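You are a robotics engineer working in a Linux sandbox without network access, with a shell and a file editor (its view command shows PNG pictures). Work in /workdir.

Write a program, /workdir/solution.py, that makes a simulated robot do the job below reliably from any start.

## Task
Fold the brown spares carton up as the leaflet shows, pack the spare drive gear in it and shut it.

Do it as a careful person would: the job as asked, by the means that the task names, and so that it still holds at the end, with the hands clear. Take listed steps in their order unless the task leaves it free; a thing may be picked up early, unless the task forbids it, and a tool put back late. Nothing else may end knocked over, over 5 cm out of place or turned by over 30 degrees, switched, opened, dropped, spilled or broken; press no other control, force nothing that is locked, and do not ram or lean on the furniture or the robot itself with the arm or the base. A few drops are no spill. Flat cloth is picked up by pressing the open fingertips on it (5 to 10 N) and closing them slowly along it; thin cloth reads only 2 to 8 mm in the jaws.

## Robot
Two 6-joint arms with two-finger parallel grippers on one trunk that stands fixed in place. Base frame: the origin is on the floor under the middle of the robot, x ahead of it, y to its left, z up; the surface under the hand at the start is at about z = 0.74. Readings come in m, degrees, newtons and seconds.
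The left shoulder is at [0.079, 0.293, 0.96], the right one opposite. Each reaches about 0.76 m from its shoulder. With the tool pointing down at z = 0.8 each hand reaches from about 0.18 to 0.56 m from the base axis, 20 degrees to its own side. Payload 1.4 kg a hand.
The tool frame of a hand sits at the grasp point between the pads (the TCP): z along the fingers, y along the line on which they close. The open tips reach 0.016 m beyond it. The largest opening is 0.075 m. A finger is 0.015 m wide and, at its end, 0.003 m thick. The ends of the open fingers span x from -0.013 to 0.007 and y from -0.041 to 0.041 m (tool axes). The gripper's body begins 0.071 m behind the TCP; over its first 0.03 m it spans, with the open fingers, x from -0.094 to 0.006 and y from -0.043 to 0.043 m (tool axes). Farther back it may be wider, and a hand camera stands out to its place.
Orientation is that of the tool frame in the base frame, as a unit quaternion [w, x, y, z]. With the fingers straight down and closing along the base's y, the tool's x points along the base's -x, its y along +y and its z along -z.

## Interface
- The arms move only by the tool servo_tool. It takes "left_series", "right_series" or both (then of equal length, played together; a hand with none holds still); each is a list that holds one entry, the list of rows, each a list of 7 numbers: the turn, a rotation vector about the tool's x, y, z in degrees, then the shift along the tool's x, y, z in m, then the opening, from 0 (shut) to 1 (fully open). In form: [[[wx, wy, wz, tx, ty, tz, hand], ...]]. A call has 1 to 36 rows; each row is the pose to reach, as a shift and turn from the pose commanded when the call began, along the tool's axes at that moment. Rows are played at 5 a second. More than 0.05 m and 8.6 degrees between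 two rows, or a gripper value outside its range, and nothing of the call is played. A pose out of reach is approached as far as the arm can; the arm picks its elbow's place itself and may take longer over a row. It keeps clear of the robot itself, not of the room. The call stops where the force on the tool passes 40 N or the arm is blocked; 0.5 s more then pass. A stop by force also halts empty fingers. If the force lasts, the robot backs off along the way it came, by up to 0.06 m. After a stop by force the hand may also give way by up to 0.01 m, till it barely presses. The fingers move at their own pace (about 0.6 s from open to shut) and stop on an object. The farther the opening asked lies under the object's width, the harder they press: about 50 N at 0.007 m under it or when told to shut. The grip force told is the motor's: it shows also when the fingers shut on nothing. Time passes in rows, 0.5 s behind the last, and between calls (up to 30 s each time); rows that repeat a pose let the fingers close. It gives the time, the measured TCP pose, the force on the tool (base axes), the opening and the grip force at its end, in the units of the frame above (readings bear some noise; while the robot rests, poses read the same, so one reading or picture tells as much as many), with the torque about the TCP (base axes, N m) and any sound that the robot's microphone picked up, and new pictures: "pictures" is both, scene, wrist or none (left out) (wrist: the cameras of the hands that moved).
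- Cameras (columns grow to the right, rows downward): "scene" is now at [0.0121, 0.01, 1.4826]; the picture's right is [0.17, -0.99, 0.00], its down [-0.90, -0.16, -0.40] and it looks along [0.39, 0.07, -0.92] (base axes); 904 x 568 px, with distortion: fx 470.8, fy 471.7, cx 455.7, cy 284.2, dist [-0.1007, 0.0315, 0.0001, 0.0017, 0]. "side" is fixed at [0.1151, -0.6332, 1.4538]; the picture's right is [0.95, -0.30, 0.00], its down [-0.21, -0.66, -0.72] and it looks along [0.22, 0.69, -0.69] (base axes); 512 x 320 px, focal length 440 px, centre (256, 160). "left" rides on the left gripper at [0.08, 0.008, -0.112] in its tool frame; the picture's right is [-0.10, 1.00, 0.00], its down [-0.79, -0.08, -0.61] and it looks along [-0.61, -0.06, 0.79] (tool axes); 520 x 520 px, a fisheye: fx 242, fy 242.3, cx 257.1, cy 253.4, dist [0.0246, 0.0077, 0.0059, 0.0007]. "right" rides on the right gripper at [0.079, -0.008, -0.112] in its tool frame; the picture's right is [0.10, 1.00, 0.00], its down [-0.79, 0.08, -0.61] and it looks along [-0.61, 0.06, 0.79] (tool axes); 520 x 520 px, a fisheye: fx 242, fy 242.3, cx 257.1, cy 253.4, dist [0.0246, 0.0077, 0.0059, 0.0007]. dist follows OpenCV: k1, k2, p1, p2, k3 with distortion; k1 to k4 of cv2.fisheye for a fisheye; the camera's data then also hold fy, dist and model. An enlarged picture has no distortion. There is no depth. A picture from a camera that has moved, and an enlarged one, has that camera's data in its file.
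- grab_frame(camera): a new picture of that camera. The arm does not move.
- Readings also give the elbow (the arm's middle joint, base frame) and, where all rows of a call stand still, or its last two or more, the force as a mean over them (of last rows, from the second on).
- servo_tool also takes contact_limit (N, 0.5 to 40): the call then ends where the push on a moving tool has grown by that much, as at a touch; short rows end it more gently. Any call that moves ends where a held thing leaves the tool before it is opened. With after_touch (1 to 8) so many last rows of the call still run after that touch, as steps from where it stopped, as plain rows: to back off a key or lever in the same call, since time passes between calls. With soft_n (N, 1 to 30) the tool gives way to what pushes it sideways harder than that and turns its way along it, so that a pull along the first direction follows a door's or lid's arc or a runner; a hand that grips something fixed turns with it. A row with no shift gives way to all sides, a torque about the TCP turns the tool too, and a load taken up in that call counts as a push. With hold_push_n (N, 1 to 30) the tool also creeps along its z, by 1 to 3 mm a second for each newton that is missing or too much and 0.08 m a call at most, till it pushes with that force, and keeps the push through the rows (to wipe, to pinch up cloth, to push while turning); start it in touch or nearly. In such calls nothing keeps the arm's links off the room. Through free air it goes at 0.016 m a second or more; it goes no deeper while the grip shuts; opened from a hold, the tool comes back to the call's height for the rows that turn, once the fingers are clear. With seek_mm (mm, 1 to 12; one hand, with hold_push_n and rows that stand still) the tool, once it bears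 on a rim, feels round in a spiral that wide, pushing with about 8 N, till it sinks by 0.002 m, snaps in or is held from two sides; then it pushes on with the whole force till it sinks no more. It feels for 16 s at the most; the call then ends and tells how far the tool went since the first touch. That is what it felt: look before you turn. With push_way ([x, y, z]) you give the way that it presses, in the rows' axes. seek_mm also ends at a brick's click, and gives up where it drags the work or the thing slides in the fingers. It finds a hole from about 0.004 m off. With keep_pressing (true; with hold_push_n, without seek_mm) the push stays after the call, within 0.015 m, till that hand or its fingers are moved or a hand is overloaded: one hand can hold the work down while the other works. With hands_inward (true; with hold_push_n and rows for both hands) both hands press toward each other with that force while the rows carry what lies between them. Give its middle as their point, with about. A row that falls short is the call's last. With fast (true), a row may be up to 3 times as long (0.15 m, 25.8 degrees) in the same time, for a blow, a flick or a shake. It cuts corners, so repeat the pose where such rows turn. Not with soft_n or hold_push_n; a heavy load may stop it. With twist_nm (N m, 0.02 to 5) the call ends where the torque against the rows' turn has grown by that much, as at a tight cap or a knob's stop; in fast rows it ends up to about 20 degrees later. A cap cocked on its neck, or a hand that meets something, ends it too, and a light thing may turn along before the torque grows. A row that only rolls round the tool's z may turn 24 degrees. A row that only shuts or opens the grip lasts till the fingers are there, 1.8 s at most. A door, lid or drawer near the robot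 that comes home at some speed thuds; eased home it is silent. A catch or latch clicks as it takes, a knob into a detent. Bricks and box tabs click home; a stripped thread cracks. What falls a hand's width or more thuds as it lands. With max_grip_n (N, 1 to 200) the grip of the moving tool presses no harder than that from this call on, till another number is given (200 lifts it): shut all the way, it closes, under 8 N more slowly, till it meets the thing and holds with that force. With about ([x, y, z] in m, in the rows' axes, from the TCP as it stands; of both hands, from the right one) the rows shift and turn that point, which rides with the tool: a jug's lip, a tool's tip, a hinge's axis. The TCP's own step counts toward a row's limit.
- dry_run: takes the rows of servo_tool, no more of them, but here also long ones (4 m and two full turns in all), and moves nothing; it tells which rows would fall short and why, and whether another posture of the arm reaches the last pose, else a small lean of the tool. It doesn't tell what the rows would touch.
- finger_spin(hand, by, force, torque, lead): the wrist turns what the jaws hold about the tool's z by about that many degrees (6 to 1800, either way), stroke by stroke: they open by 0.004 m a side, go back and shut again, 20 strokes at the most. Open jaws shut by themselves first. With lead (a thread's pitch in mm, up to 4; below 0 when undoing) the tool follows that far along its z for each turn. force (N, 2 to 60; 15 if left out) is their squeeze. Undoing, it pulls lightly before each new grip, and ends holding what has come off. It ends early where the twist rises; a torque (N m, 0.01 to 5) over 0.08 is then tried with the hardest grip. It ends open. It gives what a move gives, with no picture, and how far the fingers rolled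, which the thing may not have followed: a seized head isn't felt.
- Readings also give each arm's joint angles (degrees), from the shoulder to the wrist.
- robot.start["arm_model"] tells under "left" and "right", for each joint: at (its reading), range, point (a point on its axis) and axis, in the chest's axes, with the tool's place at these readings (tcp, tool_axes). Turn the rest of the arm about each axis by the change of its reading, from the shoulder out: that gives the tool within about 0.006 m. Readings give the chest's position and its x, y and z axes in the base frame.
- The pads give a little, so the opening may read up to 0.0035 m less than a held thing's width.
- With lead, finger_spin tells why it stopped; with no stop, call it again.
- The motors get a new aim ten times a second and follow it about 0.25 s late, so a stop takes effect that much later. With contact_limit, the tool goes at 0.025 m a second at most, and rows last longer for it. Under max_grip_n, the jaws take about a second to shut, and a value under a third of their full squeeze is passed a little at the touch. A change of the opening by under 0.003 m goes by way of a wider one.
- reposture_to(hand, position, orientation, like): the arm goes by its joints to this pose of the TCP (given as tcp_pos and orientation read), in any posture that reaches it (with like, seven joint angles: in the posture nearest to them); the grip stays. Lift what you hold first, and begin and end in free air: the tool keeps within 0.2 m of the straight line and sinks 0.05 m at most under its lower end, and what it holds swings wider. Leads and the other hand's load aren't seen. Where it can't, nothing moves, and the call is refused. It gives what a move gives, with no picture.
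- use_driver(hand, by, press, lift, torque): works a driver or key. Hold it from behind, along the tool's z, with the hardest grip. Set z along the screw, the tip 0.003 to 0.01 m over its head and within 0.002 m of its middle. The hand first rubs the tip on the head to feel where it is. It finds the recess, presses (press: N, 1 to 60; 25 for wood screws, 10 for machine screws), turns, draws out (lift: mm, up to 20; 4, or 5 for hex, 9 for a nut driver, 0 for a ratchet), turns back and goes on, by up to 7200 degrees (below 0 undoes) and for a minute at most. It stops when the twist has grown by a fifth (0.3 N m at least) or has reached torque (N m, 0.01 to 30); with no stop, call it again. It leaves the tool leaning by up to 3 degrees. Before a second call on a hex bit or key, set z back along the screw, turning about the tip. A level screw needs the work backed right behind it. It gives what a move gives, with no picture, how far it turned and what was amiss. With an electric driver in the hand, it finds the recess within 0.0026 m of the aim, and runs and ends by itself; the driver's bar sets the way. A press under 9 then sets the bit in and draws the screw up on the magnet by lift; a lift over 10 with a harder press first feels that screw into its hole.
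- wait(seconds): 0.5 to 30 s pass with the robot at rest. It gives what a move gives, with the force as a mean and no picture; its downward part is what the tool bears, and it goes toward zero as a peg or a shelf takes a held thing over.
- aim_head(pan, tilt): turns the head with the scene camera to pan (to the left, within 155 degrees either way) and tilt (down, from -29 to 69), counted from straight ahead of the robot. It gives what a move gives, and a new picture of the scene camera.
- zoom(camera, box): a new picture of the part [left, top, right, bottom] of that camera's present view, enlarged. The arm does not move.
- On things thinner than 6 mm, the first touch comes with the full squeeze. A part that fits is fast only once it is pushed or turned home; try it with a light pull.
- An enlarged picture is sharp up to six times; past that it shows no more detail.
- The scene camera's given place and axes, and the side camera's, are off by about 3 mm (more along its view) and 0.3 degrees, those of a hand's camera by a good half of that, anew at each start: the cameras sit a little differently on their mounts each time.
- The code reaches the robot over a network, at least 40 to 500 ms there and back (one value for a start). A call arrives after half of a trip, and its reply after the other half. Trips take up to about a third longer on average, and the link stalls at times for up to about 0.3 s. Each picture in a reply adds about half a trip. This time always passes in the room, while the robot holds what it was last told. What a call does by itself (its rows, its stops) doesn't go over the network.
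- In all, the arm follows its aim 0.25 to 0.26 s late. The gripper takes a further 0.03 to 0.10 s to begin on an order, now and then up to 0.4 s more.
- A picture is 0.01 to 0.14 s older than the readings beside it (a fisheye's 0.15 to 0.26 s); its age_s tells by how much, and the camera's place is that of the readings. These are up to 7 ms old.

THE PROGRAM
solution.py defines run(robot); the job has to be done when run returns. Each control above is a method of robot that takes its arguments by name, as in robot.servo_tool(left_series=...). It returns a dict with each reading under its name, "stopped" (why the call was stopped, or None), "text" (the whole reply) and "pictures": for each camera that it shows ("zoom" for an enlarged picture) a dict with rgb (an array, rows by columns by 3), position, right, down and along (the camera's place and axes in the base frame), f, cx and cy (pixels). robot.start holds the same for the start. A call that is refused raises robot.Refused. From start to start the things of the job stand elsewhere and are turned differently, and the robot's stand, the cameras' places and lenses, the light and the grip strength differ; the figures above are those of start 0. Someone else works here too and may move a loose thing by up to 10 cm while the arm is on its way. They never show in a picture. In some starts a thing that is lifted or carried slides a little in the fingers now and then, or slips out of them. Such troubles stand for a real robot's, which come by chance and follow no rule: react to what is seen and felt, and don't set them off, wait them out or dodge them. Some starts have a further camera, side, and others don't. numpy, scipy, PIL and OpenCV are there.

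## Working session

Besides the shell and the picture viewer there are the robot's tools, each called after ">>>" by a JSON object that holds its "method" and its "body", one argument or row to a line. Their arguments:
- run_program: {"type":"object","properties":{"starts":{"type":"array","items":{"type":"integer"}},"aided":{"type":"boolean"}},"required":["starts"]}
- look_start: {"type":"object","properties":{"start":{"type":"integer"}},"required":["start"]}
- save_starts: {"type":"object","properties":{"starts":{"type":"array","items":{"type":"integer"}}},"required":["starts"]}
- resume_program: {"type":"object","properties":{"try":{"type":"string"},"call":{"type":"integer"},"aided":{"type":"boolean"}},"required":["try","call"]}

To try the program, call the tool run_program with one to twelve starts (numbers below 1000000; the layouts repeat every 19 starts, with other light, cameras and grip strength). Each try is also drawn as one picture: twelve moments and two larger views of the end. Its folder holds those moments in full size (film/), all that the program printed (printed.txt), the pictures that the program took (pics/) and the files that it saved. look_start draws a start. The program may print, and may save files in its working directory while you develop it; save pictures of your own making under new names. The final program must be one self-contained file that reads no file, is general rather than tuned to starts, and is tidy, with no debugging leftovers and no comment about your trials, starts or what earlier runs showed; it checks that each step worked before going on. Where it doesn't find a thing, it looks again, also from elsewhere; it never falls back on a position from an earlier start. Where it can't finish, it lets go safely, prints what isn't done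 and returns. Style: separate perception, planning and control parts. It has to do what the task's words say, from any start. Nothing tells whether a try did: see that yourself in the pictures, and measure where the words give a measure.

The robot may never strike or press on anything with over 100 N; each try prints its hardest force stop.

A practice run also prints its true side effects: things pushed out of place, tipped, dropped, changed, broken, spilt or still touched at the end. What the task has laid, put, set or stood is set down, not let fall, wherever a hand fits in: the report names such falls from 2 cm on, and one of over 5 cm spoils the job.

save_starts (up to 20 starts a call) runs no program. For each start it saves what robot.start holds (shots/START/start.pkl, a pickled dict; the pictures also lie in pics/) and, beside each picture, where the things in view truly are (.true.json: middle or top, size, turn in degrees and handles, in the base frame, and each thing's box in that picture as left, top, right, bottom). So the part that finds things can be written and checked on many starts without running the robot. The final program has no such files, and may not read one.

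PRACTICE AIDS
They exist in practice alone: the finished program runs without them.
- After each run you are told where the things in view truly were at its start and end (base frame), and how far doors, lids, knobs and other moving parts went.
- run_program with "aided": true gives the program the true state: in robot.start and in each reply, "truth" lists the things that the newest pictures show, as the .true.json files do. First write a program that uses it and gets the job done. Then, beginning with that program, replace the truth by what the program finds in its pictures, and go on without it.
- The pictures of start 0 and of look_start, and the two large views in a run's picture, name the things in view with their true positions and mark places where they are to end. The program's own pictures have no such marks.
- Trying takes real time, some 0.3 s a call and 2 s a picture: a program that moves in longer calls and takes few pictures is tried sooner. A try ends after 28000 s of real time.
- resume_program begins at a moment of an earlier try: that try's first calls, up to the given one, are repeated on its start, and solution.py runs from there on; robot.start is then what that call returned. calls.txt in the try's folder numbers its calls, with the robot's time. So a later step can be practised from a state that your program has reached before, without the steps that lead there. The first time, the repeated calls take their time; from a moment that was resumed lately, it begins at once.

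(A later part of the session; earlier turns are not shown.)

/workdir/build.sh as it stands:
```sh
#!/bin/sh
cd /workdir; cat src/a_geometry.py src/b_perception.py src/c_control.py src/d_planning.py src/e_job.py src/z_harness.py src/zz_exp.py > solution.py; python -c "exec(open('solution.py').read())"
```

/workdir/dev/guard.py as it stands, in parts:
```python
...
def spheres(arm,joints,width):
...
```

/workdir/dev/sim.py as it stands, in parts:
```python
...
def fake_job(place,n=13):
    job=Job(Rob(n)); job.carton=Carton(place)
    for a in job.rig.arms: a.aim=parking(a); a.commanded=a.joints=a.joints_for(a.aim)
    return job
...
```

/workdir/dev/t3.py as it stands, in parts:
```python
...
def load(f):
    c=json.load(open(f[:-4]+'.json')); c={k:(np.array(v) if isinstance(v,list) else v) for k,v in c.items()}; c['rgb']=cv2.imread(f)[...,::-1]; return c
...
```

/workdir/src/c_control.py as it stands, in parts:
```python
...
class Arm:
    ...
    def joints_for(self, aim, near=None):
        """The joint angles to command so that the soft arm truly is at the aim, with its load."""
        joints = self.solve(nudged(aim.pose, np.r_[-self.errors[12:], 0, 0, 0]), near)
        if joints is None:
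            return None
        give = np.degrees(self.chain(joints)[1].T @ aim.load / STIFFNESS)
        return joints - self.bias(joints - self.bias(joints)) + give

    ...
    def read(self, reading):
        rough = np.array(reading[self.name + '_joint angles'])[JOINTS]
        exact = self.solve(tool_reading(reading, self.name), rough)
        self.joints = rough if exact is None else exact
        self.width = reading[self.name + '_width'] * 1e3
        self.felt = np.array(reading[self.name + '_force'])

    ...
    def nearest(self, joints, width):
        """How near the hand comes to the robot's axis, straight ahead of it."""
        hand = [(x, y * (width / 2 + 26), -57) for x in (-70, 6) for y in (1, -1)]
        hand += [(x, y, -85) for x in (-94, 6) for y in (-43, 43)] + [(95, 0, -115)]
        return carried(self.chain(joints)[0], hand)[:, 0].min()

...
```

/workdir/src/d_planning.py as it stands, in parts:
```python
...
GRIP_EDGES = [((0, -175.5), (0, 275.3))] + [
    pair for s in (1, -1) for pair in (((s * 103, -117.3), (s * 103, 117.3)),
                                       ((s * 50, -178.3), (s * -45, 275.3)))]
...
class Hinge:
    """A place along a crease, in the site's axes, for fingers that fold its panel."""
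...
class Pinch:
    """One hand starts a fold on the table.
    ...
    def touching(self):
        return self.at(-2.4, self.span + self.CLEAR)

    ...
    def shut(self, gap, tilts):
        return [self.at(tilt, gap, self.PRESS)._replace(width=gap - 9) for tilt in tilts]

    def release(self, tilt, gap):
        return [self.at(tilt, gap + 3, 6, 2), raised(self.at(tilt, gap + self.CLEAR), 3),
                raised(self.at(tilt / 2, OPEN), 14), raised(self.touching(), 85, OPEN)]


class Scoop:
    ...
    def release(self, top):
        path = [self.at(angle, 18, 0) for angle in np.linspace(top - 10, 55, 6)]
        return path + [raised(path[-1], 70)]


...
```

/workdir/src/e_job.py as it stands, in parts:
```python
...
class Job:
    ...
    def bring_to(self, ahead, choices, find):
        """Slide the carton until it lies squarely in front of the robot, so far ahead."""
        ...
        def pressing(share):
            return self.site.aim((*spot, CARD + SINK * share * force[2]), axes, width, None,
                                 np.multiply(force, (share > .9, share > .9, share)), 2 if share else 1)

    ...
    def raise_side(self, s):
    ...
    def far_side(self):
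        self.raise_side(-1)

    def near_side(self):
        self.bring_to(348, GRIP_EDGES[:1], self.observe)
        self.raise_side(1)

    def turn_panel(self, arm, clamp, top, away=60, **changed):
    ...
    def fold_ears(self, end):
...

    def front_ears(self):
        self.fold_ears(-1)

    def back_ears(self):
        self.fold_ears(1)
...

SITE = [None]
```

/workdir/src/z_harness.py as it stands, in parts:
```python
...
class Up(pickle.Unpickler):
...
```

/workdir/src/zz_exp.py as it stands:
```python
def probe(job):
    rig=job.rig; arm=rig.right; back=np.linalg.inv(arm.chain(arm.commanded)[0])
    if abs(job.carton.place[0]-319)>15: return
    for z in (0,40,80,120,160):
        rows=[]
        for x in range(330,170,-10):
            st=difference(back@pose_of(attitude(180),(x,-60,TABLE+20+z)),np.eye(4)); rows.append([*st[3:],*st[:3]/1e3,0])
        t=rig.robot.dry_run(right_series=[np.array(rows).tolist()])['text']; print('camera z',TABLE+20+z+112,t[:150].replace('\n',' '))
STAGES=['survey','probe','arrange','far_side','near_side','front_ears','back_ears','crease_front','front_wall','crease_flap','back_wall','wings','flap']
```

```bash
cd /workdir && tail -40 runs/039_start13/printed.txt | cut -c1-260; cat mont.py; cat shots/13/pics/*scene*.true.json | head -c 2500
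```

```text
calibration [4.4 2.1 1.4 0.9 1.6] [(array([ 0. ,  1.3, -0.7,  3.8,  2.2, -0.4]), array([ 0.6, -0.5,  0.1]), array([  78. ,    8.9, -109.7])), (array([ 0.6, -0.4,  0.6,  1.7, -0.3, -1.4]), array([-0.2,  0.4,  0.1]), array([  79.3,   -6.4, -112.7]))] [-3.   1.  
  cpu 1.1
[6] CHECKPOINT after survey call 6 | @=(319, -48, 741, 183, 0)
camera z 872.0 right hand would fall short: row 1, 2, 3, 4, 5, 6, 7, 8, 9, 10, 11, 12, 13, 14, 15, 16 (row 1: the arm would meet the other arm; short by 0.052 m and 
camera z 912.0 right hand would fall short: row 1, 2, 3, 4, 5, 6, 7, 8, 9, 10, 11, 12, 13, 14, 15, 16 (row 1: the arm would meet the other arm; short by 0.029 m and 
camera z 952.0 right hand would fall short: row 2, 3, 4, 5, 6, 7, 8, 9, 10, 11, 12, 13, 14, 15, 16 (row 2: the arm would meet the other arm; short by 0.005 m and 0.0
camera z 992.0 right hand would fall short: row 4, 5, 6, 7, 8, 9, 10, 11, 12, 13, 14, 15, 16 (row 4: the arm would meet the other arm; short by 0.013 m and 0.0 degre
camera z 1032.0 right hand would fall short: row 3, 4, 5, 6, 7, 8, 9, 10, 11, 12, 13, 14, 15, 16 (row 3: the arm would meet the other arm; short by 0.004 m and 0.0 de
  cpu 0.0
[12] CHECKPOINT after probe call 12 | @=(319, -48, 741, 183, 0)
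   touch left -0.5 4.6
   touch right 2.1 11.5
[16] squeezed tip [  -3.4 -175.2    0.7] off [1.5 2.3 1.4] F [-1.1 -4.4 -0.3] w 45.4 tip [ -4.5 276.1  -0.2] off [ 0.4 -1.1  0.5] F [1.7 5.  1.5] w 45.4 | @=(319, -50, 742, 183, 0)
[17] moved tip [  -0.2 -176.2    7. ] off [4.4 1.5 0.4] F [-0.2 -3.5  0.1] w 45.4 tip [ -4.3 275.4   6.1] off [ 0.7 -1.9 -0.3] F [-3.1  6.5 -2.5] w 45.4 | FW=2 WT=1 IW=1 BW=1 LID=1 @=(308, -3, 742, 181, 0)
[20] slid [298.3   3.8 180.3] | FW=0 WT=0 IW=0 BW=0 LID=0 @=(308, 2, 742, 180, 0)
calibration [1.4 1.4 1.4 1.4 0.5 0.5 1.4 1.1 1.1 1.4 1.9 1.5 1.  1.  1.9 1.7] [(array([ 0.3,  0.7, -0.3,  3.7,  2.1,  0.1]), array([ 1.3, -2.6, -0.7]), array([  78. ,    8.9, -109.7])), (array([ 0.2, -0.5,  0.9,  1.4, -0.1, -2.3]), array([-0.2,  2.7, -0.1]), a
[28] seen [297.2   2.6 180.6] {} |
  cpu 2.6
[29] CHECKPOINT after arrange call 29 | @=(308, 2, 742, 180, 0)
   touch left 1.9 4.7
[35] tilted 51.3 | LS=34 @=(309, 2, 741, 180, 0)
[38] seen [292.    2.3 180.6] {('side', -1): 12} | LS=13 @=(304, 2, 741, 180, 0)
   touch left 0.8 3.5
[44] tilted 50.0 | LS=49 @=(305, 2, 741, 180, 0)
[47] seen [285.7   3.  180.9] {('side', -1): 21} | LS=24 @=(297, 3, 742, 181, 0)
[52] bent tip [-51.  -29.9  21.9] off [-4.8  3.   3.1] F [-1.4 -0.7 12.6] w 40.5 | LFE=-6 LBE=-6 LS=138 @=(297, 3, 741, 181, 0)
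[57] seen [286.1   3.8 181. ] {('side', -1): 82} | LFE=-1 LBE=-1 LS=83 @=(298, 4, 741, 181, 0)
  cpu 0.8
[58] CHECKPOINT after far_side call 58 | LFE=-1 LBE=-1 LS=83 @=(298, 4, 741, 181, 0)
   touch right 1.4 9.1
   touch left -1.5 10.8
[63] squeezed tip [  -4.3 -174.5    0.2] off [0.6 2.9 0.9] F [ 0.4 -6.6 -2.6] w 45.4 tip [ -4.6 275.4  -0.3] off [ 0.3 -1.8  0.4] F [-0.3  4.3  2.7] w 45.4 | @=(298, 2, 742, 181, 0)
[64] moved tip [  -1.5 -175.2    7.5] off [3.2 2.3 1.1] F [ 2.7 -6.1  0.8] w 45.4 tip [  5.2 274.7   6. ] off [ 0.3 -2.5 -0.4] F [1.4 4.6 1.3] w 45.4 | FW=2 BW=1 LID=2 @=(358, -1, 742, 180, 1)
[68] seen [347.1  -1.3 180. ] {} | RBE=1 FW=1 BW=0 LID=0 @=(359, -1, 742, 180, 0)
[68] slid [347.1  -1.3 180. ] |
   touch left 1.8 8.2
  NOTE 72 None ["left hand out of reach, approached as far as the arm can: row 3 (row 3: the arm would meet the robot's body; short by 0.004 m and 1.0 degrees)"]
[72] FAILED Trouble('a move was cut short') ['run:1446', 'near_side:1254', 'raise_side:1234', 'break_crease:1222', 'move:679', 'play:1432', 'play:671'] | LFE=-1 LBE=-1 RBE=1 LS=83 FW=1 @=(359, -1, 741, 180, 0)
import sys,cv2,glob,numpy as np
# mont.py run pattern cols width [from to step]
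run=sorted(glob.glob(f'/workdir/runs/{sys.argv[1]}*'))[0]; fs=sorted(glob.glob(f'{run}/pics/*{sys.argv[2]}*.png')) if sys.argv[2]!='film' else sorted(glob.glob(run+'/film/*.png'))
cols,W=int(sys.argv[3]),int(sys.argv[4])
if len(sys.argv)>5:
    a=sys.argv[5]
    fs=[fs[int(i)] for i in a.split(',')] if ',' in a else eval(f'fs[{a}]')
ims=[]
for f in fs:
    im=cv2.imread(f); im=cv2.resize(im,(W,int(W*im.shape[0]/im.shape[1])),interpolation=cv2.INTER_AREA); im=np.clip(255*(im/255.)**.8,0,255).astype('uint8')
    cv2.putText(im,f.split('/')[-1][:-4],(4,16),0,.5,(0,0,255),1); ims.append(im)
H=max(i.shape[0] for i in ims); ims=[np.pad(i,((0,H-i.shape[0]),(0,0),(0,0))) for i in ims]
while len(ims)%cols: ims.append(ims[0]*0)
cv2.imwrite('/workdir/pics/m.png',np.vstack([np.hstack(ims[i:i+cols]) for i in range(0,len(ims),cols)]))
{"time_s": 0.0, "things": [{"name": "brown spares carton", "centre": [0.319, -0.048, 0.741], "size": [0.153, 0.123, 0.003], "yaw": -177.0, "tilt": 0, "foot_top_z": [0.74, 0.743], "box": [512, 290, 608, 402]}, {"name": "spare drive gear", "centre": [0.301, 0.349, 0.759], "size": [0.059, 0.059, 0.038], "yaw": 88.0, "tilt": 0, "foot_top_z": [0.74, 0.778], "box": [309, 259, 346, 293]}, {"name": "brown spares carton inside", "top": [0.319, -0.05, 0.743], "size": [0.126, 0.086], "yaw": -177.0}, {"name": "brown spares carton right side", "centre": [0.215, -0.054, 0.741], "moves": "turns", "axis": [-0.05, 1.0, 0.0], "pivot": [0.243, -0.052, 0.741], "now": -0.0, "shut_open": [90.0, 0.0], "box": [506, 378, 590, 436]}, {"name": "brown spares carton back wall", "centre": [0.323, -0.137, 0.741], "moves": "turns", "axis": [-1.0, -0.05, 0.0], "pivot": [0.322, -0.11, 0.741], "now": -0.0, "shut_open": [90.0, 0.0], "box": [592, 310, 640, 411]}, {"name": "brown spares carton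 right back ear", "centre": [0.22, -0.141, 0.741], "handles": [[0.225, -0.163, 0.741]], "moves": "turns", "axis": [-1.0, -0.05, 0.0], "pivot": [0.217, -0.112, 0.741], "now": 0.0, "shut_open": [90.0, 0.0], "box": [583, 401, 629, 443]}, {"name": "brown spares carton front wall", "centre": [0.314, 0.041, 0.741], "moves": "turns", "axis": [1.0, 0.05, 0.0], "pivot": [0.316, 0.013, 0.741], "now": -0.0, "shut_open": [90.0, 0.0], "box": [476, 281, 534, 378]}, {"name": "brown spares carton right front ear", "centre": [0.211, 0.034, 0.741], "handles": [[0.214, 0.057, 0.741]], "moves": "turns", "axis": [1.0, 0.05, 0.0], "pivot": [0.211, 0.005, 0.741], "now": -0.0, "shut_open": [90.0, 0.0], "box": [468, 369, 514, 410]}, {"name": "brown spares carton wall top", "centre": [0.313, 0.072, 0.741], "moves": "turns", "axis": [1.0, 0.05, 0.0], "pivot": [0.313, 0.068, 0.741], "now": -0.0, "shut_open": [90.0, 0.0], "box": [473, 282, 501, 367]}, {"name": "brown spares carton inner wall", "centre": [0.311, 0.102, 0.741], "handles": [[0.31, 0.121, 0.741]], "moves": "turns", "axis": [1.0, 0.05, 0.0], "pivot": [0.313, 0.075, 0.741], "now": -0.0, "shut_open": [90.0, 0.0], "box": [441, 275, 497, 366]}, {"name": "brown spares carton left side", "centre": [0.423, -0.043, 0.741], "moves": "turns", "axis": [0.05, -1.0, 0.0], "pivot": [0.395, -0.044, 0.741], "now": -0.0, "shut_open": [90.0, 0.0], "box": [536, 262, 608, 309]}, {"name": "brown spares carton lid", "centre": [0.328, -0.221, 0.741], "moves": "turns", "axis": [-1.0, -0.05, 0.0]
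```

```bash
cd /workdir && python - <<'E'
import json,glob,numpy as np
for n in range(19):
    T={}
    for f in glob.glob(f'shots/{n}/pics/*.true.json'):
        for t in json.load(open(f))['things']: T[t['name']]=t
    print(n,' | '.join(f"{k[:22]} {np.round(np.array(t['centre'])*1e3).astype(int).tolist()} {np.round(np.array(t['size'])*1e3).astype(int).tolist() if 'carton' not in k and 'gear' not in k else ''} y{t.get('yaw')} t{t.get('tilt')}" for k,t in T.items() if 'centre' in t and 'size' in t))
E
```

```text
0 brown spares carton [260, -2, 741]  y-152.0 t0 | spare drive gear [468, 241, 759]  y99.0 t0
1 brown spares carton [362, -127, 741]  y160.0 t0 | spare drive gear [391, 116, 759]  y18.0 t0
2 brown spares carton [419, -180, 741]  y171.0 t0 | spare drive gear [409, 95, 759]  y-60.0 t0
3 brown spares carton [375, -249, 741]  y142.0 t0 | spare drive gear [483, -10, 759]  y154.0 t0
4 brown spares carton [289, -92, 741]  y165.0 t0 | spare drive gear [236, 158, 759]  y-142.0 t0
5 brown spares carton [300, -204, 741]  y-176.0 t0 | spare drive gear [413, 106, 759]  y102.0 t0
6 brown spares carton [318, -170, 741]  y-164.0 t0 | spare drive gear [334, 87, 759]  y73.0 t0
7 brown spares carton [403, -136, 741]  y-160.0 t0 | spare drive gear [515, 94, 759]  y-148.0 t0
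8 brown spares carton [360, -5, 741]  y-156.0 t0 | spare drive gear [487, 202, 759]  y-17.0 t0
9 brown spares carton [338, -97, 741]  y-171.0 t0 | spare drive gear [392, 140, 759]  y-127.0 t0
10 brown spares carton [405, -114, 741]  y-167.0 t0 | spare drive gear [387, 143, 759]  y66.0 t0
11 brown spares carton [333, -169, 741]  y-174.0 t0 | spare drive gear [332, 69, 759]  y55.0 t0
12 brown spares carton [431, -55, 741]  y166.0 t0 | spare drive gear [366, 231, 759]  y-118.0 t0
13 brown spares carton [319, -48, 741]  y-177.0 t0 | spare drive gear [301, 349, 759]  y88.0 t0
14 brown spares carton [383, -90, 741]  y-141.0 t0 | spare drive gear [518, 102, 759]  y59.0 t0
15 brown spares carton [251, -80, 741]  y161.0 t0 | spare drive gear [507, 183, 759]  y-136.0 t0
16 brown spares carton [395, -248, 741]  y28.0 t0 | spare drive gear [250, 44, 759]  y21.0 t0
17 brown spares carton [334, -105, 741]  y-175.0 t0 | spare drive gear [370, 158, 759]  y106.0 t0
18 brown spares carton [304, -43, 741]  y147.0 t0 | spare drive gear [536, 60, 759]  y-103.0 t0
```

View /workdir/shots/13/pics/000_scene.png

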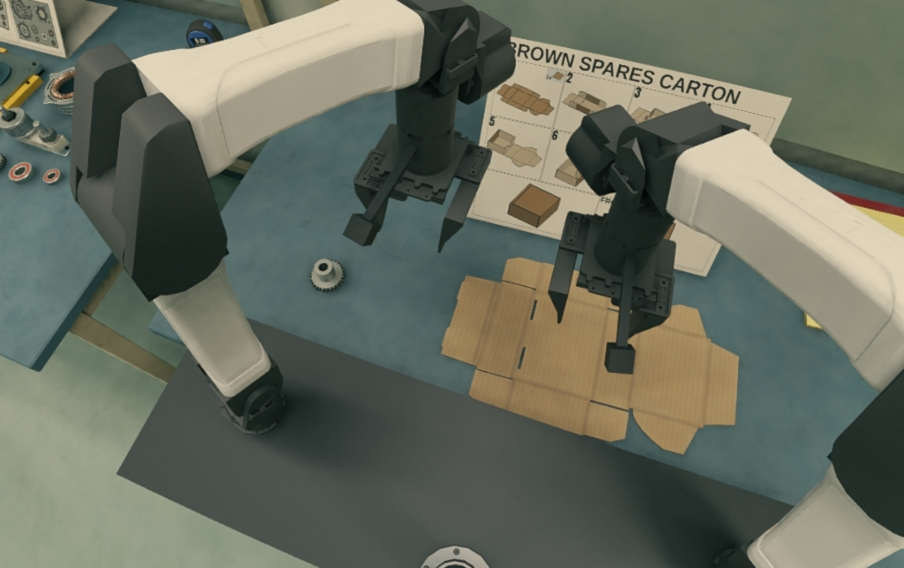

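```bash
cd /workdir && cat dev/off.py dev/guard.py; ls -t state | head -8; grep -a "NOTE\|seen" runs/039_start8/printed.txt | tail -3 | cut -c1-250
```

```text
import pickle,sys
exec(open('/workdir/solution.py').read())
class Fake:
    Refused=Exception
    def __init__(s,n): s.start=pickle.load(open(f'/workdir/shots/{n}/start.pkl','rb'))
def true_carton(n):
    import json
    t=[t for t in json.load(open(glob.glob(f'/workdir/shots/{n}/pics/*scene*.true.json')[0]))['things'] if t['name']=='brown spares carton'][0]
    return Carton([t['centre'][0]*1e3,t['centre'][1]*1e3,t['yaw']])
def link_poses(arm,joints):
    pose=np.eye(4); out=[]
    for point,axis,angle in zip(arm.points,arm.axes,joints-arm.zero):
        pose=pose@turn_about(point,axis*angle); out.append(pose)
    return out
def spheres(arm,joints,width):
    L=link_poses(arm,joints); T=L[5]@arm.tool; P=[carried(L[i],arm.points[i]) for i in range(6)]
    S=[]
    def add(k,pts,r):
        for p in np.atleast_2d(pts): S.append((*p,r,k))
    for s in (1,-1):
        add(0,carried(T,[(0,s*(width/2+3),8),(-8,s*(width/2+4),-12)]),10)
        add(0,carried(T,[(-6,s*(width/2+6),-35),(-30,s*(width/2+6),-35),(-6,s*(width/2+6),-58),(-30,s*(width/2+6),-58),(-55,s*(width/2+6),-58)]),14)
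    add(1,carried(T,[(x,y,-88) for x in (-76,-44,-12) for y in (-25,0,25)]),20)
    add(2,carried(T,[(80,8*arm.side,-116)]),20); add(3,carried(T,[(20,4*arm.side,-112),(50,6*arm.side,-112)]),9)
    add(4,carried(T,[(-44,0,z) for z in (-115,-140,-165)]),32)
    a5=L[4][:3,:3]@arm.axes[4]; a4=L[3][:3,:3]@arm.axes[3]
    add(5,[P[4]],25); add(6,[P[4]-a5*75],25); add(7,[P[3]+a4*20,P[3]-a4*20],36)
    add(8,[P[3]+(P[2]-P[3])*t for t in np.linspace(.15,1,7)],35)
    return np.array(S)
def gap(a,ja,wa,b,jb,wb,extra=np.zeros(9),which=False):
    A,B=spheres(a,ja,wa),spheres(b,jb,wb)
    d=np.linalg.norm(A[:,None,:3]-B[None,:,:3],axis=2)-(A[:,3]+extra[A[:,4].astype(int)])[:,None]-(B[:,3]+extra[B[:,4].astype(int)])[None]
    i,j=np.unravel_index(d.argmin(),d.shape)
    return (d.min(),int(A[i,4]),int(B[j,4])) if which else d.min()
150.9_0.282_-0.439.pkl
147.6_0.265_-0.439.pkl
66.9_0.278_-0.441.pkl
64.7_0.266_-0.436.pkl
19.9_0.316_-0.240.pkl
16.6_0.316_-0.240.pkl
16.1_0.350_-0.185.pkl
14.8_0.350_-0.185.pkl
[56] seen [280.6  -6.3 180.9] {('side', -1): 83} | LFE=-1 LBE=-1 LS=83
[66] seen [347.6  -0.9 179.9] {} | FW=1 BW=0 LID=0 @=(353, 7, 742, 180, 0)
  NOTE 70 None ["left hand out of reach, approached as far as the arm can: row 3 (row 3: the arm would meet the robot's body; short by 0.006 m and 1.0 degrees)"]
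```

```bash
cd /workdir && cat > dev/t14.py <<'E'
exec(open('/workdir/dev/off.py').read()); exec(open('/workdir/dev/guard.py').read())
for f,place in (('150.9_0.282_-0.439',(347.1,-1.3,180)),('147.6_0.265_-0.439',(347.6,-.9,179.9))):
    job=Up(open(f'/workdir/state/{f}.pkl','rb')).load()[0]
    for X0 in (place[0],355,360):
      job.carton.place=np.array((X0,*place[1:])); arm=job.front
      p=Pinch(job.site,Hinge((76.5,10,1.5),X),55,5,-90)
      out=[]
      for a in (p.touching(),p.pressing(),p.shut(p.span,[p.LEVEL])[0],p.release(31,50)[2]):
        j=arm.joints_for(a); S=spheres(arm,j,a.width); d=S[:,0]-S[:,3]
        out.append((round(arm.nearest(j,a.width)),round(d.min()),S[d.argmin()].round()))
      print(X0,out[1],[o[0] for o in out])
E
python dev/t14.py
```

```text
347.1 (162, 109, array([ 144.,  121., 1155.,   35.,    8.])) [176, 162, 176, 198]
355 (170, 113, array([ 148.,  121., 1153.,   35.,    8.])) [184, 170, 184, 206]
360 (175, 116, array([ 151.,  121., 1152.,   35.,    8.])) [189, 175, 189, 211]
347.6 (163, 111, array([ 146.,  117., 1151.,   35.,    8.])) [177, 163, 177, 197]
355 (170, 115, array([ 150.,  117., 1149.,   35.,    8.])) [185, 170, 185, 204]
360 (175, 118, array([ 153.,  116., 1148.,   35.,    8.])) [190, 175, 189, 209]
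```

```bash
cd /workdir && python - <<'E'
import re
s=open('src/e_job.py').read()
s=s.replace("""        self.bring_to(348, GRIP_EDGES[:1], self.observe)
        self.raise_side(1)
""","""        self.bring_to(361, GRIP_EDGES[:1], self.observe)
        self.raise_side(1)
""")
s=s.replace("""    def front_ears(self):
        self.fold_ears(-1)
""","""    def front_ears(self):
        self.bring_to(EARS_AT, GRIP_EDGES[:1], self.observe)
        self.fold_ears(-1)
""")
s=s.replace("SITE = [None]","SITE = [None]\nEARS_AT = 340")
open('src/e_job.py','w').write(s)
open('src/zz_exp.py','w').write("STAGES=['survey','arrange','far_side','near_side','front_ears','back_ears','crease_front','front_wall','crease_flap','back_wall','wings','flap']\n")
E
./build.sh; cat > dev/t15.py <<'E'
exec(open('/workdir/dev/sim.py').read())
def tipinfo(*a): pass
import io,contextlib,re
for X0 in (320,330,340,350):
  EARS_AT=X0
  job=fake_job([300,0,178]); job.bring_to=lambda a,*r:job.carton.place.__setitem__(0,a)
  for n in STAGES[2:]:
    b=io.StringIO()
    with contextlib.redirect_stdout(b):
        try: getattr(job,n)()
        except Trouble as e: print('T',e)
    v=np.array(re.findall(r'gap (-?\d+).*body (\d+) far (\d+) margin (-?\d+)',b.getvalue()),float)
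    print(X0,n,'gap %d body %d far %d margin %d'%(v[:,0].min(),v[:,1].min(),v[:,2].max(),v[:,3].min()), 'TROUBLE' if 'T the' in b.getvalue() else '')
E
python dev/t15.py
```

```text
320 far_side gap 42 body 183 far 485 margin 11 
320 near_side gap 41 body 181 far 429 margin 11 
320 front_ears gap 75 body 171 far 436 margin 14 
320 back_ears gap 43 body 170 far 429 margin 17 
320 crease_front gap 369 body 188 far 398 margin 28 
320 front_wall gap 36 body 188 far 405 margin 23 
320 crease_flap gap 469 body 188 far 390 margin 28 
320 back_wall gap 22 body 188 far 405 margin 29 
320 wings gap 71 body 160 far 455 margin 10 
320 flap gap 37 body 188 far 415 margin 13 
330 far_side gap 42 body 183 far 485 margin 11 
330 near_side gap 41 body 181 far 429 margin 11 
330 front_ears gap 75 body 171 far 446 margin 13 
330 back_ears gap 43 body 170 far 439 margin 18 
330 crease_front gap 371 body 188 far 408 margin 28 
330 front_wall gap 36 body 188 far 413 margin 24 
330 crease_flap gap 471 body 188 far 400 margin 28 
330 back_wall gap 23 body 189 far 410 margin 29 
330 wings gap 71 body 160 far 455 margin 10 
330 flap gap 37 body 188 far 415 margin 13 
340 far_side gap 42 body 183 far 485 margin 11 
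340 near_side gap 41 body 181 far 429 margin 11 
340 front_ears gap 75 body 174 far 456 margin 12 
340 back_ears gap 43 body 171 far 449 margin 17 
340 crease_front gap 373 body 188 far 418 margin 27 
340 front_wall gap 36 body 188 far 423 margin 25 
340 crease_flap gap 473 body 188 far 410 margin 28 
340 back_wall gap 23 body 190 far 416 margin 29 
340 wings gap 71 body 160 far 455 margin 10 
340 flap gap 37 body 188 far 415 margin 13 
350 far_side gap 42 body 183 far 485 margin 11 
350 near_side gap 41 body 181 far 429 margin 11 
350 front_ears gap 76 body 176 far 466 margin 10 
350 back_ears gap 43 body 175 far 459 margin 16 
350 crease_front gap 376 body 188 far 428 margin 26 
350 front_wall gap 36 body 188 far 433 margin 26 
350 crease_flap gap 476 body 188 far 420 margin 28 
350 back_wall gap 24 body 191 far 423 margin 29 
350 wings gap 71 body 160 far 455 margin 10 
350 flap gap 37 body 188 far 415 margin 13 
```

```bash
cd /workdir && cat > dev/t16.py <<'E'
exec(open('/workdir/dev/sim.py').read())
def tipinfo(*a): pass
job=fake_job([300,0,178]); job.bring_to=lambda a,*r:job.carton.place.__setitem__(0,a)
job.far_side()
E
python dev/t16.py | awk '{ for(i=1;i<=NF;i++) if($i=="far" && $(i+1)>445) print }'; grep -n "EARS_AT\|bring_to" src/e_job.py
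```

```text
   break_crease:1220 rows 17 gap 285(5, 0) body 203 far 485 margin 11 l4
   _ff:54 rows 3 gap 283(5, 0) body 352 far 451 margin 17 l4
   break_crease:1222 rows 3 gap 284(5, 0) body 354 far 462 margin 26 l3
   break_crease:1223 rows 1 gap 284(5, 0) body 363 far 447 margin 28 l3
   park:1085 rows 17 gap 330(5, 0) body 188 far 485 margin 12 l4
   break_crease:1220 rows 17 gap 285(5, 0) body 203 far 484 margin 11 l4
   _ff:54 rows 3 gap 283(5, 0) body 352 far 450 margin 17 l4
   break_crease:1222 rows 3 gap 284(5, 0) body 354 far 460 margin 27 l3
   park:1085 rows 17 gap 329(5, 0) body 188 far 485 margin 12 l4
   raise_side:1236 rows 17 gap 356(1, 0) body 199 far 465 margin 28 l4
   raise_side:1241 rows 3 gap 57(1, 6) body 377 far 449 margin 33 l4
   park:1085 rows 17 gap 86(0, 0) body 188 far 447 margin 28 r6
101:    def bring_to(self, ahead, choices, find):
115:        self.bring_to(300, GRIP_EDGES, self.find_blank)
192:        self.bring_to(361, GRIP_EDGES[:1], self.observe)
221:        self.bring_to(EARS_AT, GRIP_EDGES[:1], self.observe)
320:EARS_AT = 340
```

>>> {"method": "run_program", "body": {
  "starts": [13,8],
  "aided": true
}}

```text
start 13: the program ran to its end; ended at 179 s after 68 calls; force stops 1, the hardest at 40 N; side effects: none; picture: runs/040_start13/film.png
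truly, at the start (base frame, m): brown spares carton middle [0.319, -0.048, 0.741], turned -177.0 degrees; spare drive gear middle [0.301, 0.349, 0.759], turned 88.0 degrees; brown spares carton inside top [0.319, -0.05, 0.743], turned -177.0 degrees; brown spares carton right side middle [0.215, -0.054, 0.741], turned to -0.0 degrees (shut 90.0, open 0.0); brown spares carton back wall middle [0.323, -0.137, 0.741], turned to -0.0 degrees (shut 90.0, open 0.0); brown spares carton right back ear middle [0.22, -0.141, 0.741], turned to 0.0 degrees (shut 90.0, open 0.0); brown spares carton front wall middle [0.314, 0.041, 0.741], turned to -0.0 degrees (shut 90.0, open 0.0); brown spares carton right front ear middle [0.211, 0.034, 0.741], turned to -0.0 degrees (shut 90.0, open 0.0); brown spares carton wall top middle [0.313, 0.072, 0.741], turned to -0.0 degrees (shut 90.0, open 0.0); brown spares carton inner wall middle [0.311, 0.102, 0.741], turned to -0.0 degrees (shut 90.0, open 0.0); brown spares carton left side middle [0.423, -0.043, 0.741], turned to -0.0 degrees (shut 90.0, open 0.0); brown spares carton lid middle [0.328, -0.221, 0.741], turned to -0.0 degrees (shut 90.0, open 0.0); brown spares carton left back ear middle [0.427, -0.13, 0.741], turned to 0.0 degrees (shut 90.0, open 0.0); brown spares carton right lid wing middle [0.236, -0.229, 0.741], turned to 0.0 degrees (shut 90.0, open 0.0); brown spares carton left front ear middle [0.418, 0.045, 0.741], turned to -0.0 degrees (shut 90.0, open 0.0); brown spares carton left lid wing middle [0.42, -0.219, 0.741], turned to 0.0 degrees (shut 90.0, open 0.0)
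truly, at the end (base frame, m): brown spares carton middle [0.368, -0.001, 0.742], turned 180.0 degrees; spare drive gear middle [0.301, 0.349, 0.759], turned 88.0 degrees; brown spares carton inside top [0.368, -0.003, 0.743], turned 180.0 degrees; brown spares carton right side middle [0.263, -0.001, 0.742], turned to 0.2 degrees (shut 90.0, open 0.0); brown spares carton right back ear middle [0.263, -0.089, 0.742], turned to 0.8 degrees (shut 90.0, open 0.0); brown spares carton right front ear middle [0.264, 0.087, 0.742], turned to 0.2 degrees (shut 90.0, open 0.0); brown spares carton back wall middle [0.367, -0.091, 0.742], turned to 0.0 degrees (shut 90.0, open 0.0); brown spares carton front wall middle [0.368, 0.088, 0.742], turned to 0.4 degrees (shut 90.0, open 0.0); brown spares carton right lid wing middle [0.275, -0.177, 0.742], turned to 0.0 degrees (shut 90.0, open 0.0); brown spares carton wall top middle [0.368, 0.119, 0.742], turned to 0.3 degrees (shut 90.0, open 0.0); brown spares carton left side middle [0.448, -0.001, 0.769], turned to 82.0 degrees (shut 90.0, open 0.0); brown spares carton inner wall middle [0.368, 0.149, 0.743], turned to 0.4 degrees (shut 90.0, open 0.0); brown spares carton lid middle [0.367, -0.175, 0.742], turned to -0.0 degrees (shut 90.0, open 0.0); brown spares carton left back ear middle [0.448, -0.089, 0.769], turned to -0.5 degrees (shut 90.0, open 0.0); brown spares carton left front ear middle [0.448, 0.086, 0.769], turned to -0.5 degrees (shut 90.0, open 0.0); brown spares carton left lid wing middle [0.459, -0.178, 0.742], turned to 0.0 degrees (shut 90.0, open 0.0)
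truly, parts that move: brown spares carton right side turns from 90 (shut) to 0 (open) degrees: -0 at the start, -0 to 0.2 on the way, 0.2 at the end; brown spares carton back wall turns from 90 (shut) to 0 (open) degrees: -0 at the start, -0 to 1.5 on the way, 0 at the end; brown spares carton right back ear turns from 90 (shut) to 0 (open) degrees: 0 at the start, 0 to 0.8 on the way, 0.8 at the end; brown spares carton front wall turns from 90 (shut) to 0 (open) degrees: -0 at the start, -0 to 2 on the way, 0.4 at the end; brown spares carton right front ear turns from 90 (shut) to 0 (open) degrees: -0 at the start, -0 to 0.2 on the way, 0.2 at the end; brown spares carton wall top turns from 90 (shut) to 0 (open) degrees: -0 at the start, -0 to 0.8 on the way, 0.3 at the end; brown spares carton inner wall turns from 90 (shut) to 0 (open) degrees: -0 at the start, -0 to 0.6 on the way, 0.4 at the end; brown spares carton left side turns from 90 (shut) to 0 (open) degrees: -0 at the start, -0 to 139.8 on the way, 82 at the end
[0.  5.2 2.3] w 45.4 | @=(318, -50, 742, 183, 0)
[11] moved tip [   0.7 -176.4    6.8] off [5.3 1.4 0.2] F [-2.6 -3.9 -1.7] w 45.6 tip [  5.5 275.6   6.2] off [ 0.5 -1.8 -0.2] F [-2.9  6.6 -2. ] w 45.6 | FW=2 WT=1 IW=1 LID=2 @=(307, -3, 742, 181, 0)
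[14] slid [298.2  -1.5 180. ] | FW=1 LID=0 @=(309, -3, 742, 180, 0)
calibration [1.2 1.5 1.2 1.  0.4 0.9 1.7 0.6 1.1 1.9 3.6 2.  0.9 1.5 1.6 2.2] [(array([ 0.3,  0.7, -0.4,  3.8,  2.1, -0. ]), array([ 1.3, -2.9, -1.2]), array([  78. ,    8.9, -109.8])), (array([ 0.2, -0.5,  1. ,  1.3, -0.1, -2.2]), array([-0.1,  2.9, -0.1]), array([  79.3,   -6.4, -112.8]))] [-11.4   0.1  -6.4  -0.   -0.5   0.5] [296.8  -2.6 180.4]
[22] seen [297.5  -2.9 180.4] {} |
  cpu 2.5
[23] CHECKPOINT after arrange call 23 | FW=1 WT=1 IW=1 @=(309, -3, 742, 180, 0)
   touch left 2.4 8.2
[30] tilted 49.4 | LS=13 FW=0 @=(309, -3, 741, 180, 0)
[33] seen [292.8  -3.4 180.4] {('side', -1): 12} | @=(304, -3, 742, 180, 0)
   touch left 0.4 3.5
[39] tilted 50.3 | LS=47 IW=0 @=(304, -3, 741, 180, 0)
[42] seen [286.5  -3.4 180.4] {('side', -1): 20} | LS=22 @=(298, -3, 742, 180, 0)
[47] bent tip [-52.3 -29.9  21.6] off [-5.9  3.   2.8] F [-4.4  0.9 11.1] w 40.7 | LFE=-8 LBE=-8 LS=139 @=(298, -2, 741, 180, 0)
[52] seen [287.1  -0.8 180.6] {('side', -1): 82} | LFE=0 LBE=0 LS=82 @=(299, 0, 741, 180, 0)
  cpu 0.8
[53] CHECKPOINT after far_side call 53 | LS=82 WT=1 @=(299, 0, 741, 180, 0)
   touch right 1.2 8.6
   touch left -2.1 14.2
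[58] squeezed tip [   5.5 -174.7   -0.1] off [0.5 2.7 0.5] F [-1.8 -6.3  3.4] w 45.2 tip [ -4.1 275.    0.3] off [ 1.  -2.2  0.9] F [1.9 6.5 0.4] w 45.4 | WT=0 @=(299, -2, 742, 181, 0)
[59] moved tip [  -1.3 -174.3    6.7] off [3.4 3.1 0.3] F [ 3.4 -5.   0.8] w 45.2 tip [ -5.1 275.    7. ] off [-0.2 -2.3  0.6] F [2.5 5.2 0.6] w 45.4 | FW=2 BW=2 LID=2 @=(371, -2, 742, 180, 1)
[63] seen [359.2  -1.6 180.3] {} | RBE=1 FW=1 BW=0 LID=0 @=(371, -1, 742, 180, 0)
[63] slid [359.2  -1.6 180.3] |
   touch left 1.9 9.5
  NOTE 68 stopped in row 5 (left hand): the force on the tool passed its limit at 40 N (the readings are from after the stop); the commanded pose is now the measured one ['stopped in row 5 (left hand): the force on the tool passed its limit at 40 N (the readings are from after the stop); the commanded pose is now the measured one']
[68] FAILED Trouble('a move was cut short') ['run:1448', 'near_side:1254', 'raise_side:1234', 'break_crease:1223', 'move:679', 'play:1434', 'play:671'] | RBE=1 LS=82 @=(368, -1, 742, 180, 0)

start 8: the program ran to its end; ended at 510 s after 179 calls; force stops 1, the hardest at 41 N; side effects: spares carton right back ear is still touched; spares carton left back ear is still touched; picture: runs/040_start8/film.png
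truly, at the start (base frame, m): brown spares carton middle [0.36, -0.005, 0.741], turned -156.0 degrees; spare drive gear middle [0.487, 0.202, 0.759], turned -17.0 degrees; brown spares carton inside top [0.361, -0.007, 0.743], turned -156.0 degrees; brown spares carton right back ear middle [0.3, -0.127, 0.741], turned to 0.0 degrees (shut 90.0, open 0.0); brown spares carton back wall middle [0.396, -0.087, 0.741], turned to -0.0 degrees (shut 90.0, open 0.0); brown spares carton right side middle [0.265, -0.047, 0.741], turned to -0.0 degrees (shut 90.0, open 0.0); brown spares carton right lid wing middle [0.346, -0.203, 0.741], turned to 0.0 degrees (shut 90.0, open 0.0); brown spares carton lid middle [0.43, -0.164, 0.741], turned to -0.0 degrees (shut 90.0, open 0.0); brown spares carton right front ear middle [0.23, 0.034, 0.741], turned to -0.0 degrees (shut 90.0, open 0.0); brown spares carton front wall middle [0.324, 0.077, 0.741], turned to -0.0 degrees (shut 90.0, open 0.0); brown spares carton left back ear middle [0.491, -0.044, 0.741], turned to 0.0 degrees (shut 90.0, open 0.0); brown spares carton left side middle [0.456, 0.037, 0.741], turned to -0.0 degrees (shut 90.0, open 0.0); brown spares carton wall top middle [0.312, 0.105, 0.741], turned to -0.0 degrees (shut 90.0, open 0.0); brown spares carton left lid wing middle [0.515, -0.13, 0.741], turned to 0.0 degrees (shut 90.0, open 0.0); brown spares carton lid flap middle [0.461, -0.236, 0.741], turned to -0.0 degrees (shut 90.0, open 0.0); brown spares carton inner wall middle [0.3, 0.133, 0.741], turned to -0.0 degrees (shut 90.0, open 0.0)
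truly, at the end (base frame, m): brown spares carton middle [0.362, 0.022, 0.742], turned 180.0 degrees; spare drive gear middle [0.487, 0.202, 0.759], turned -17.0 degrees; brown spares carton inside top [0.362, 0.02, 0.743], turned 180.0 degrees; brown spares carton right back ear middle [0.311, -0.038, 0.772], turned to 85.6 degrees (shut 90.0, open 0.0); brown spares carton left back ear middle [0.408, -0.041, 0.768], turned to 82.5 degrees (shut 90.0, open 0.0); brown spares carton right side middle [0.283, 0.022, 0.769], turned to 84.6 degrees (shut 90.0, open 0.0); brown spares carton back wall middle [0.361, -0.068, 0.741], turned to 0.1 degrees (shut 90.0, open 0.0); brown spares carton left side middle [0.437, 0.021, 0.769], turned to 92.0 degrees (shut 90.0, open 0.0); brown spares carton inner wall middle [0.363, 0.171, 0.75], turned to 18.5 degrees (shut 90.0, open 0.0); brown spares carton right front ear middle [0.312, 0.082, 0.772], turned to 85.8 degrees (shut 90.0, open 0.0); brown spares carton left front ear middle [0.409, 0.082, 0.768], turned to 86.1 degrees (shut 90.0, open 0.0); brown spares carton wall top middle [0.363, 0.142, 0.742], turned to -0.1 degrees (shut 90.0, open 0.0); brown spares carton front wall middle [0.363, 0.111, 0.742], turned to -0.0 degrees (shut 90.0, open 0.0); brown spares carton lid middle [0.36, -0.152, 0.742], turned to 0.0 degrees (shut 90.0, open 0.0); brown spares carton right lid wing middle [0.269, -0.154, 0.742], turned to 0.1 degrees (shut 90.0, open 0.0); brown spares carton left lid wing middle [0.452, -0.155, 0.742], turned to 0.1 degrees (shut 90.0, open 0.0)
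truly, parts that move: brown spares carton right back ear turns from 90 (shut) to 0 (open) degrees: 0 at the start, -18.8 to 145.7 on the way, 85.6 at the end; brown spares carton back wall turns from 90 (shut) to 0 (open) degrees: -0 at the start, -1.1 to 1.4 on the way, 0.1 at the end; brown spares carton right side turns from 90 (shut) to 0 (open) degrees: -0 at the start, -0 to 143.1 on the way, 84.6 at the end; brown spares carton right lid wing turns from 90 (shut) to 0 (open) degrees: 0 at the start, 0 to 0.1 on the way, 0.1 at the end; brown spares carton lid turns from 90 (shut) to 0 (open) degrees: -0 at the start, -0.2 to 2 on the way, 0 at the end; brown spares carton right front ear turns from 90 (shut) to 0 (open) degrees: -0 at the start, -18.8 to 146 on the way, 85.8 at the end; brown spares carton front wall turns from 90 (shut) to 0 (open) degrees: -0 at the start, -3.2 to 2.2 on the way, -0 at the end; brown spares carton left back ear turns from 90 (shut) to 0 (open) degrees: 0 at the start, -13.5 to 145.3 on the way, 82.5 at the end
 clamped tip [ 62.1 -92.5  35.9] off [ 0.2 -0.3  1.4] F [ 0.4 -1.  -0.4] w 2.2 | RS=88 BW=0 LID=0
[129] turned tip [ 57.9 -24.5  36.6] off [-1.4  0.9  2.1] F [-1.6  2.1  4.5] w 2.2 | RFE=146 LS=83 @=(345, 7, 741, 181, 0)
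[131] let go | RFE=86 RS=85
[134] seen [339.4  -0.7 179.9] {('front ear', -1): 85, ('front ear', 1): 87} | @=(345, 7, 742, 181, 0)
  cpu 0.8
[135] CHECKPOINT after front_ears call 135 | LFE=86 RFE=86 LBE=-1 RBE=-6 LS=83 RS=85 FW=1 @=(345, 7, 742, 181, 0)
[139] clamped tip [-89.8 111.7  34.6] off [-1.7  1.3  2.4] F [1.3 0.6 0.3] w 2.2 | LBE=-8 LS=87 RS=84 FW=-1 IW=1
[140] turned tip [-49.5   9.3  36.7] off [ 0.9 -2.9  3.2] F [4.2 1.6 6. ] w 2.2 | LBE=145 LS=88 FW=0 IW=0
[142] let go | LBE=86 LS=84
[144] clamped tip [ 88.6 112.6  32.8] off [0.6 2.2 0.6] F [0.4 0.8 0.4] w 2.2 | RBE=-8 RS=88 FW=-1
[145] turned tip [33.7 91.9 34.4] off [-2.1  0.8  0.4] F [2.7 3.8 2.7] w 2.2 | RBE=54 FW=-2 IW=1
[147] let go | RBE=29 RS=85 FW=-1 IW=0
[150] clamped tip [61.6 93.6 34.9] off [-0.3  1.5  0.4] F [0.7 0.8 0.5] w 2.2 | RBE=30 RS=86 FW=0
[151] turned tip [56.2 20.6 36.5] off [-3.  -4.6  2. ] F [ 0.4 -1.4  4.7] w 2.2 | RBE=146 FW=-3 WT=1 IW=2 BW=1 @=(345, 7, 743, 181, 1)
[153] let go | RBE=86 RS=85 FW=-1 WT=0 IW=0 BW=0 @=(345, 7, 742, 181, 0)
[156] seen [339.3  -0.7 180.1] {('back ear', -1): 87, ('back ear', 1): 87} |
  cpu 0.5
[157] CHECKPOINT after back_ears call 157 | LFE=86 RFE=86 LBE=86 RBE=86 LS=84 RS=85 FW=-1 @=(345, 7, 742, 181, 0)
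   touch left -0.5 3.9
[163] tilted 49.3 | LFE=88 FW=0 WT=3 IW=33 @=(345, 10, 742, 181, 0)
[166] seen [338.2  -1.2 180.1] {'inner wall': 14} | LFE=86 WT=0 IW=13 @=(344, 6, 742, 181, 0)
   touch left -0.0 3.7
[172] tilted 51.1 | LFE=90 LBE=85 WT=3 IW=40 @=(344, 9, 742, 181, 0)
[175] seen [336.8  -0.9 179.9] {'inner wall': 18} | LFE=86 WT=0 IW=18 @=(342, 7, 742, 181, 0)
  cpu 0.5
[176] CHECKPOINT after crease_front call 176 | LFE=86 RFE=86 LBE=85 RBE=86 LS=84 RS=85 IW=18 @=(342, 7, 742, 181, 0)
  NOTE 179 stopped in row 9 (right hand): the force on the tool passed its limit at 41 N (the readings are from after the stop); the commanded pose is now the measured one ['stopped in row 9 (right hand): the force on the tool passed its limit at 41 N (the readings are from after the stop); the commanded pose is now the measured one']
[179] FAILED Trouble('a move was cut short') ['run:1448', 'front_wall:1297', 'hold:1200', 'move:679', 'play:1434', 'play:671'] | LFE=86 RFE=86 LBE=83 RBE=86 LS=92 RS=85 IW=18 @=(362, 22, 741, 180, 0)
```

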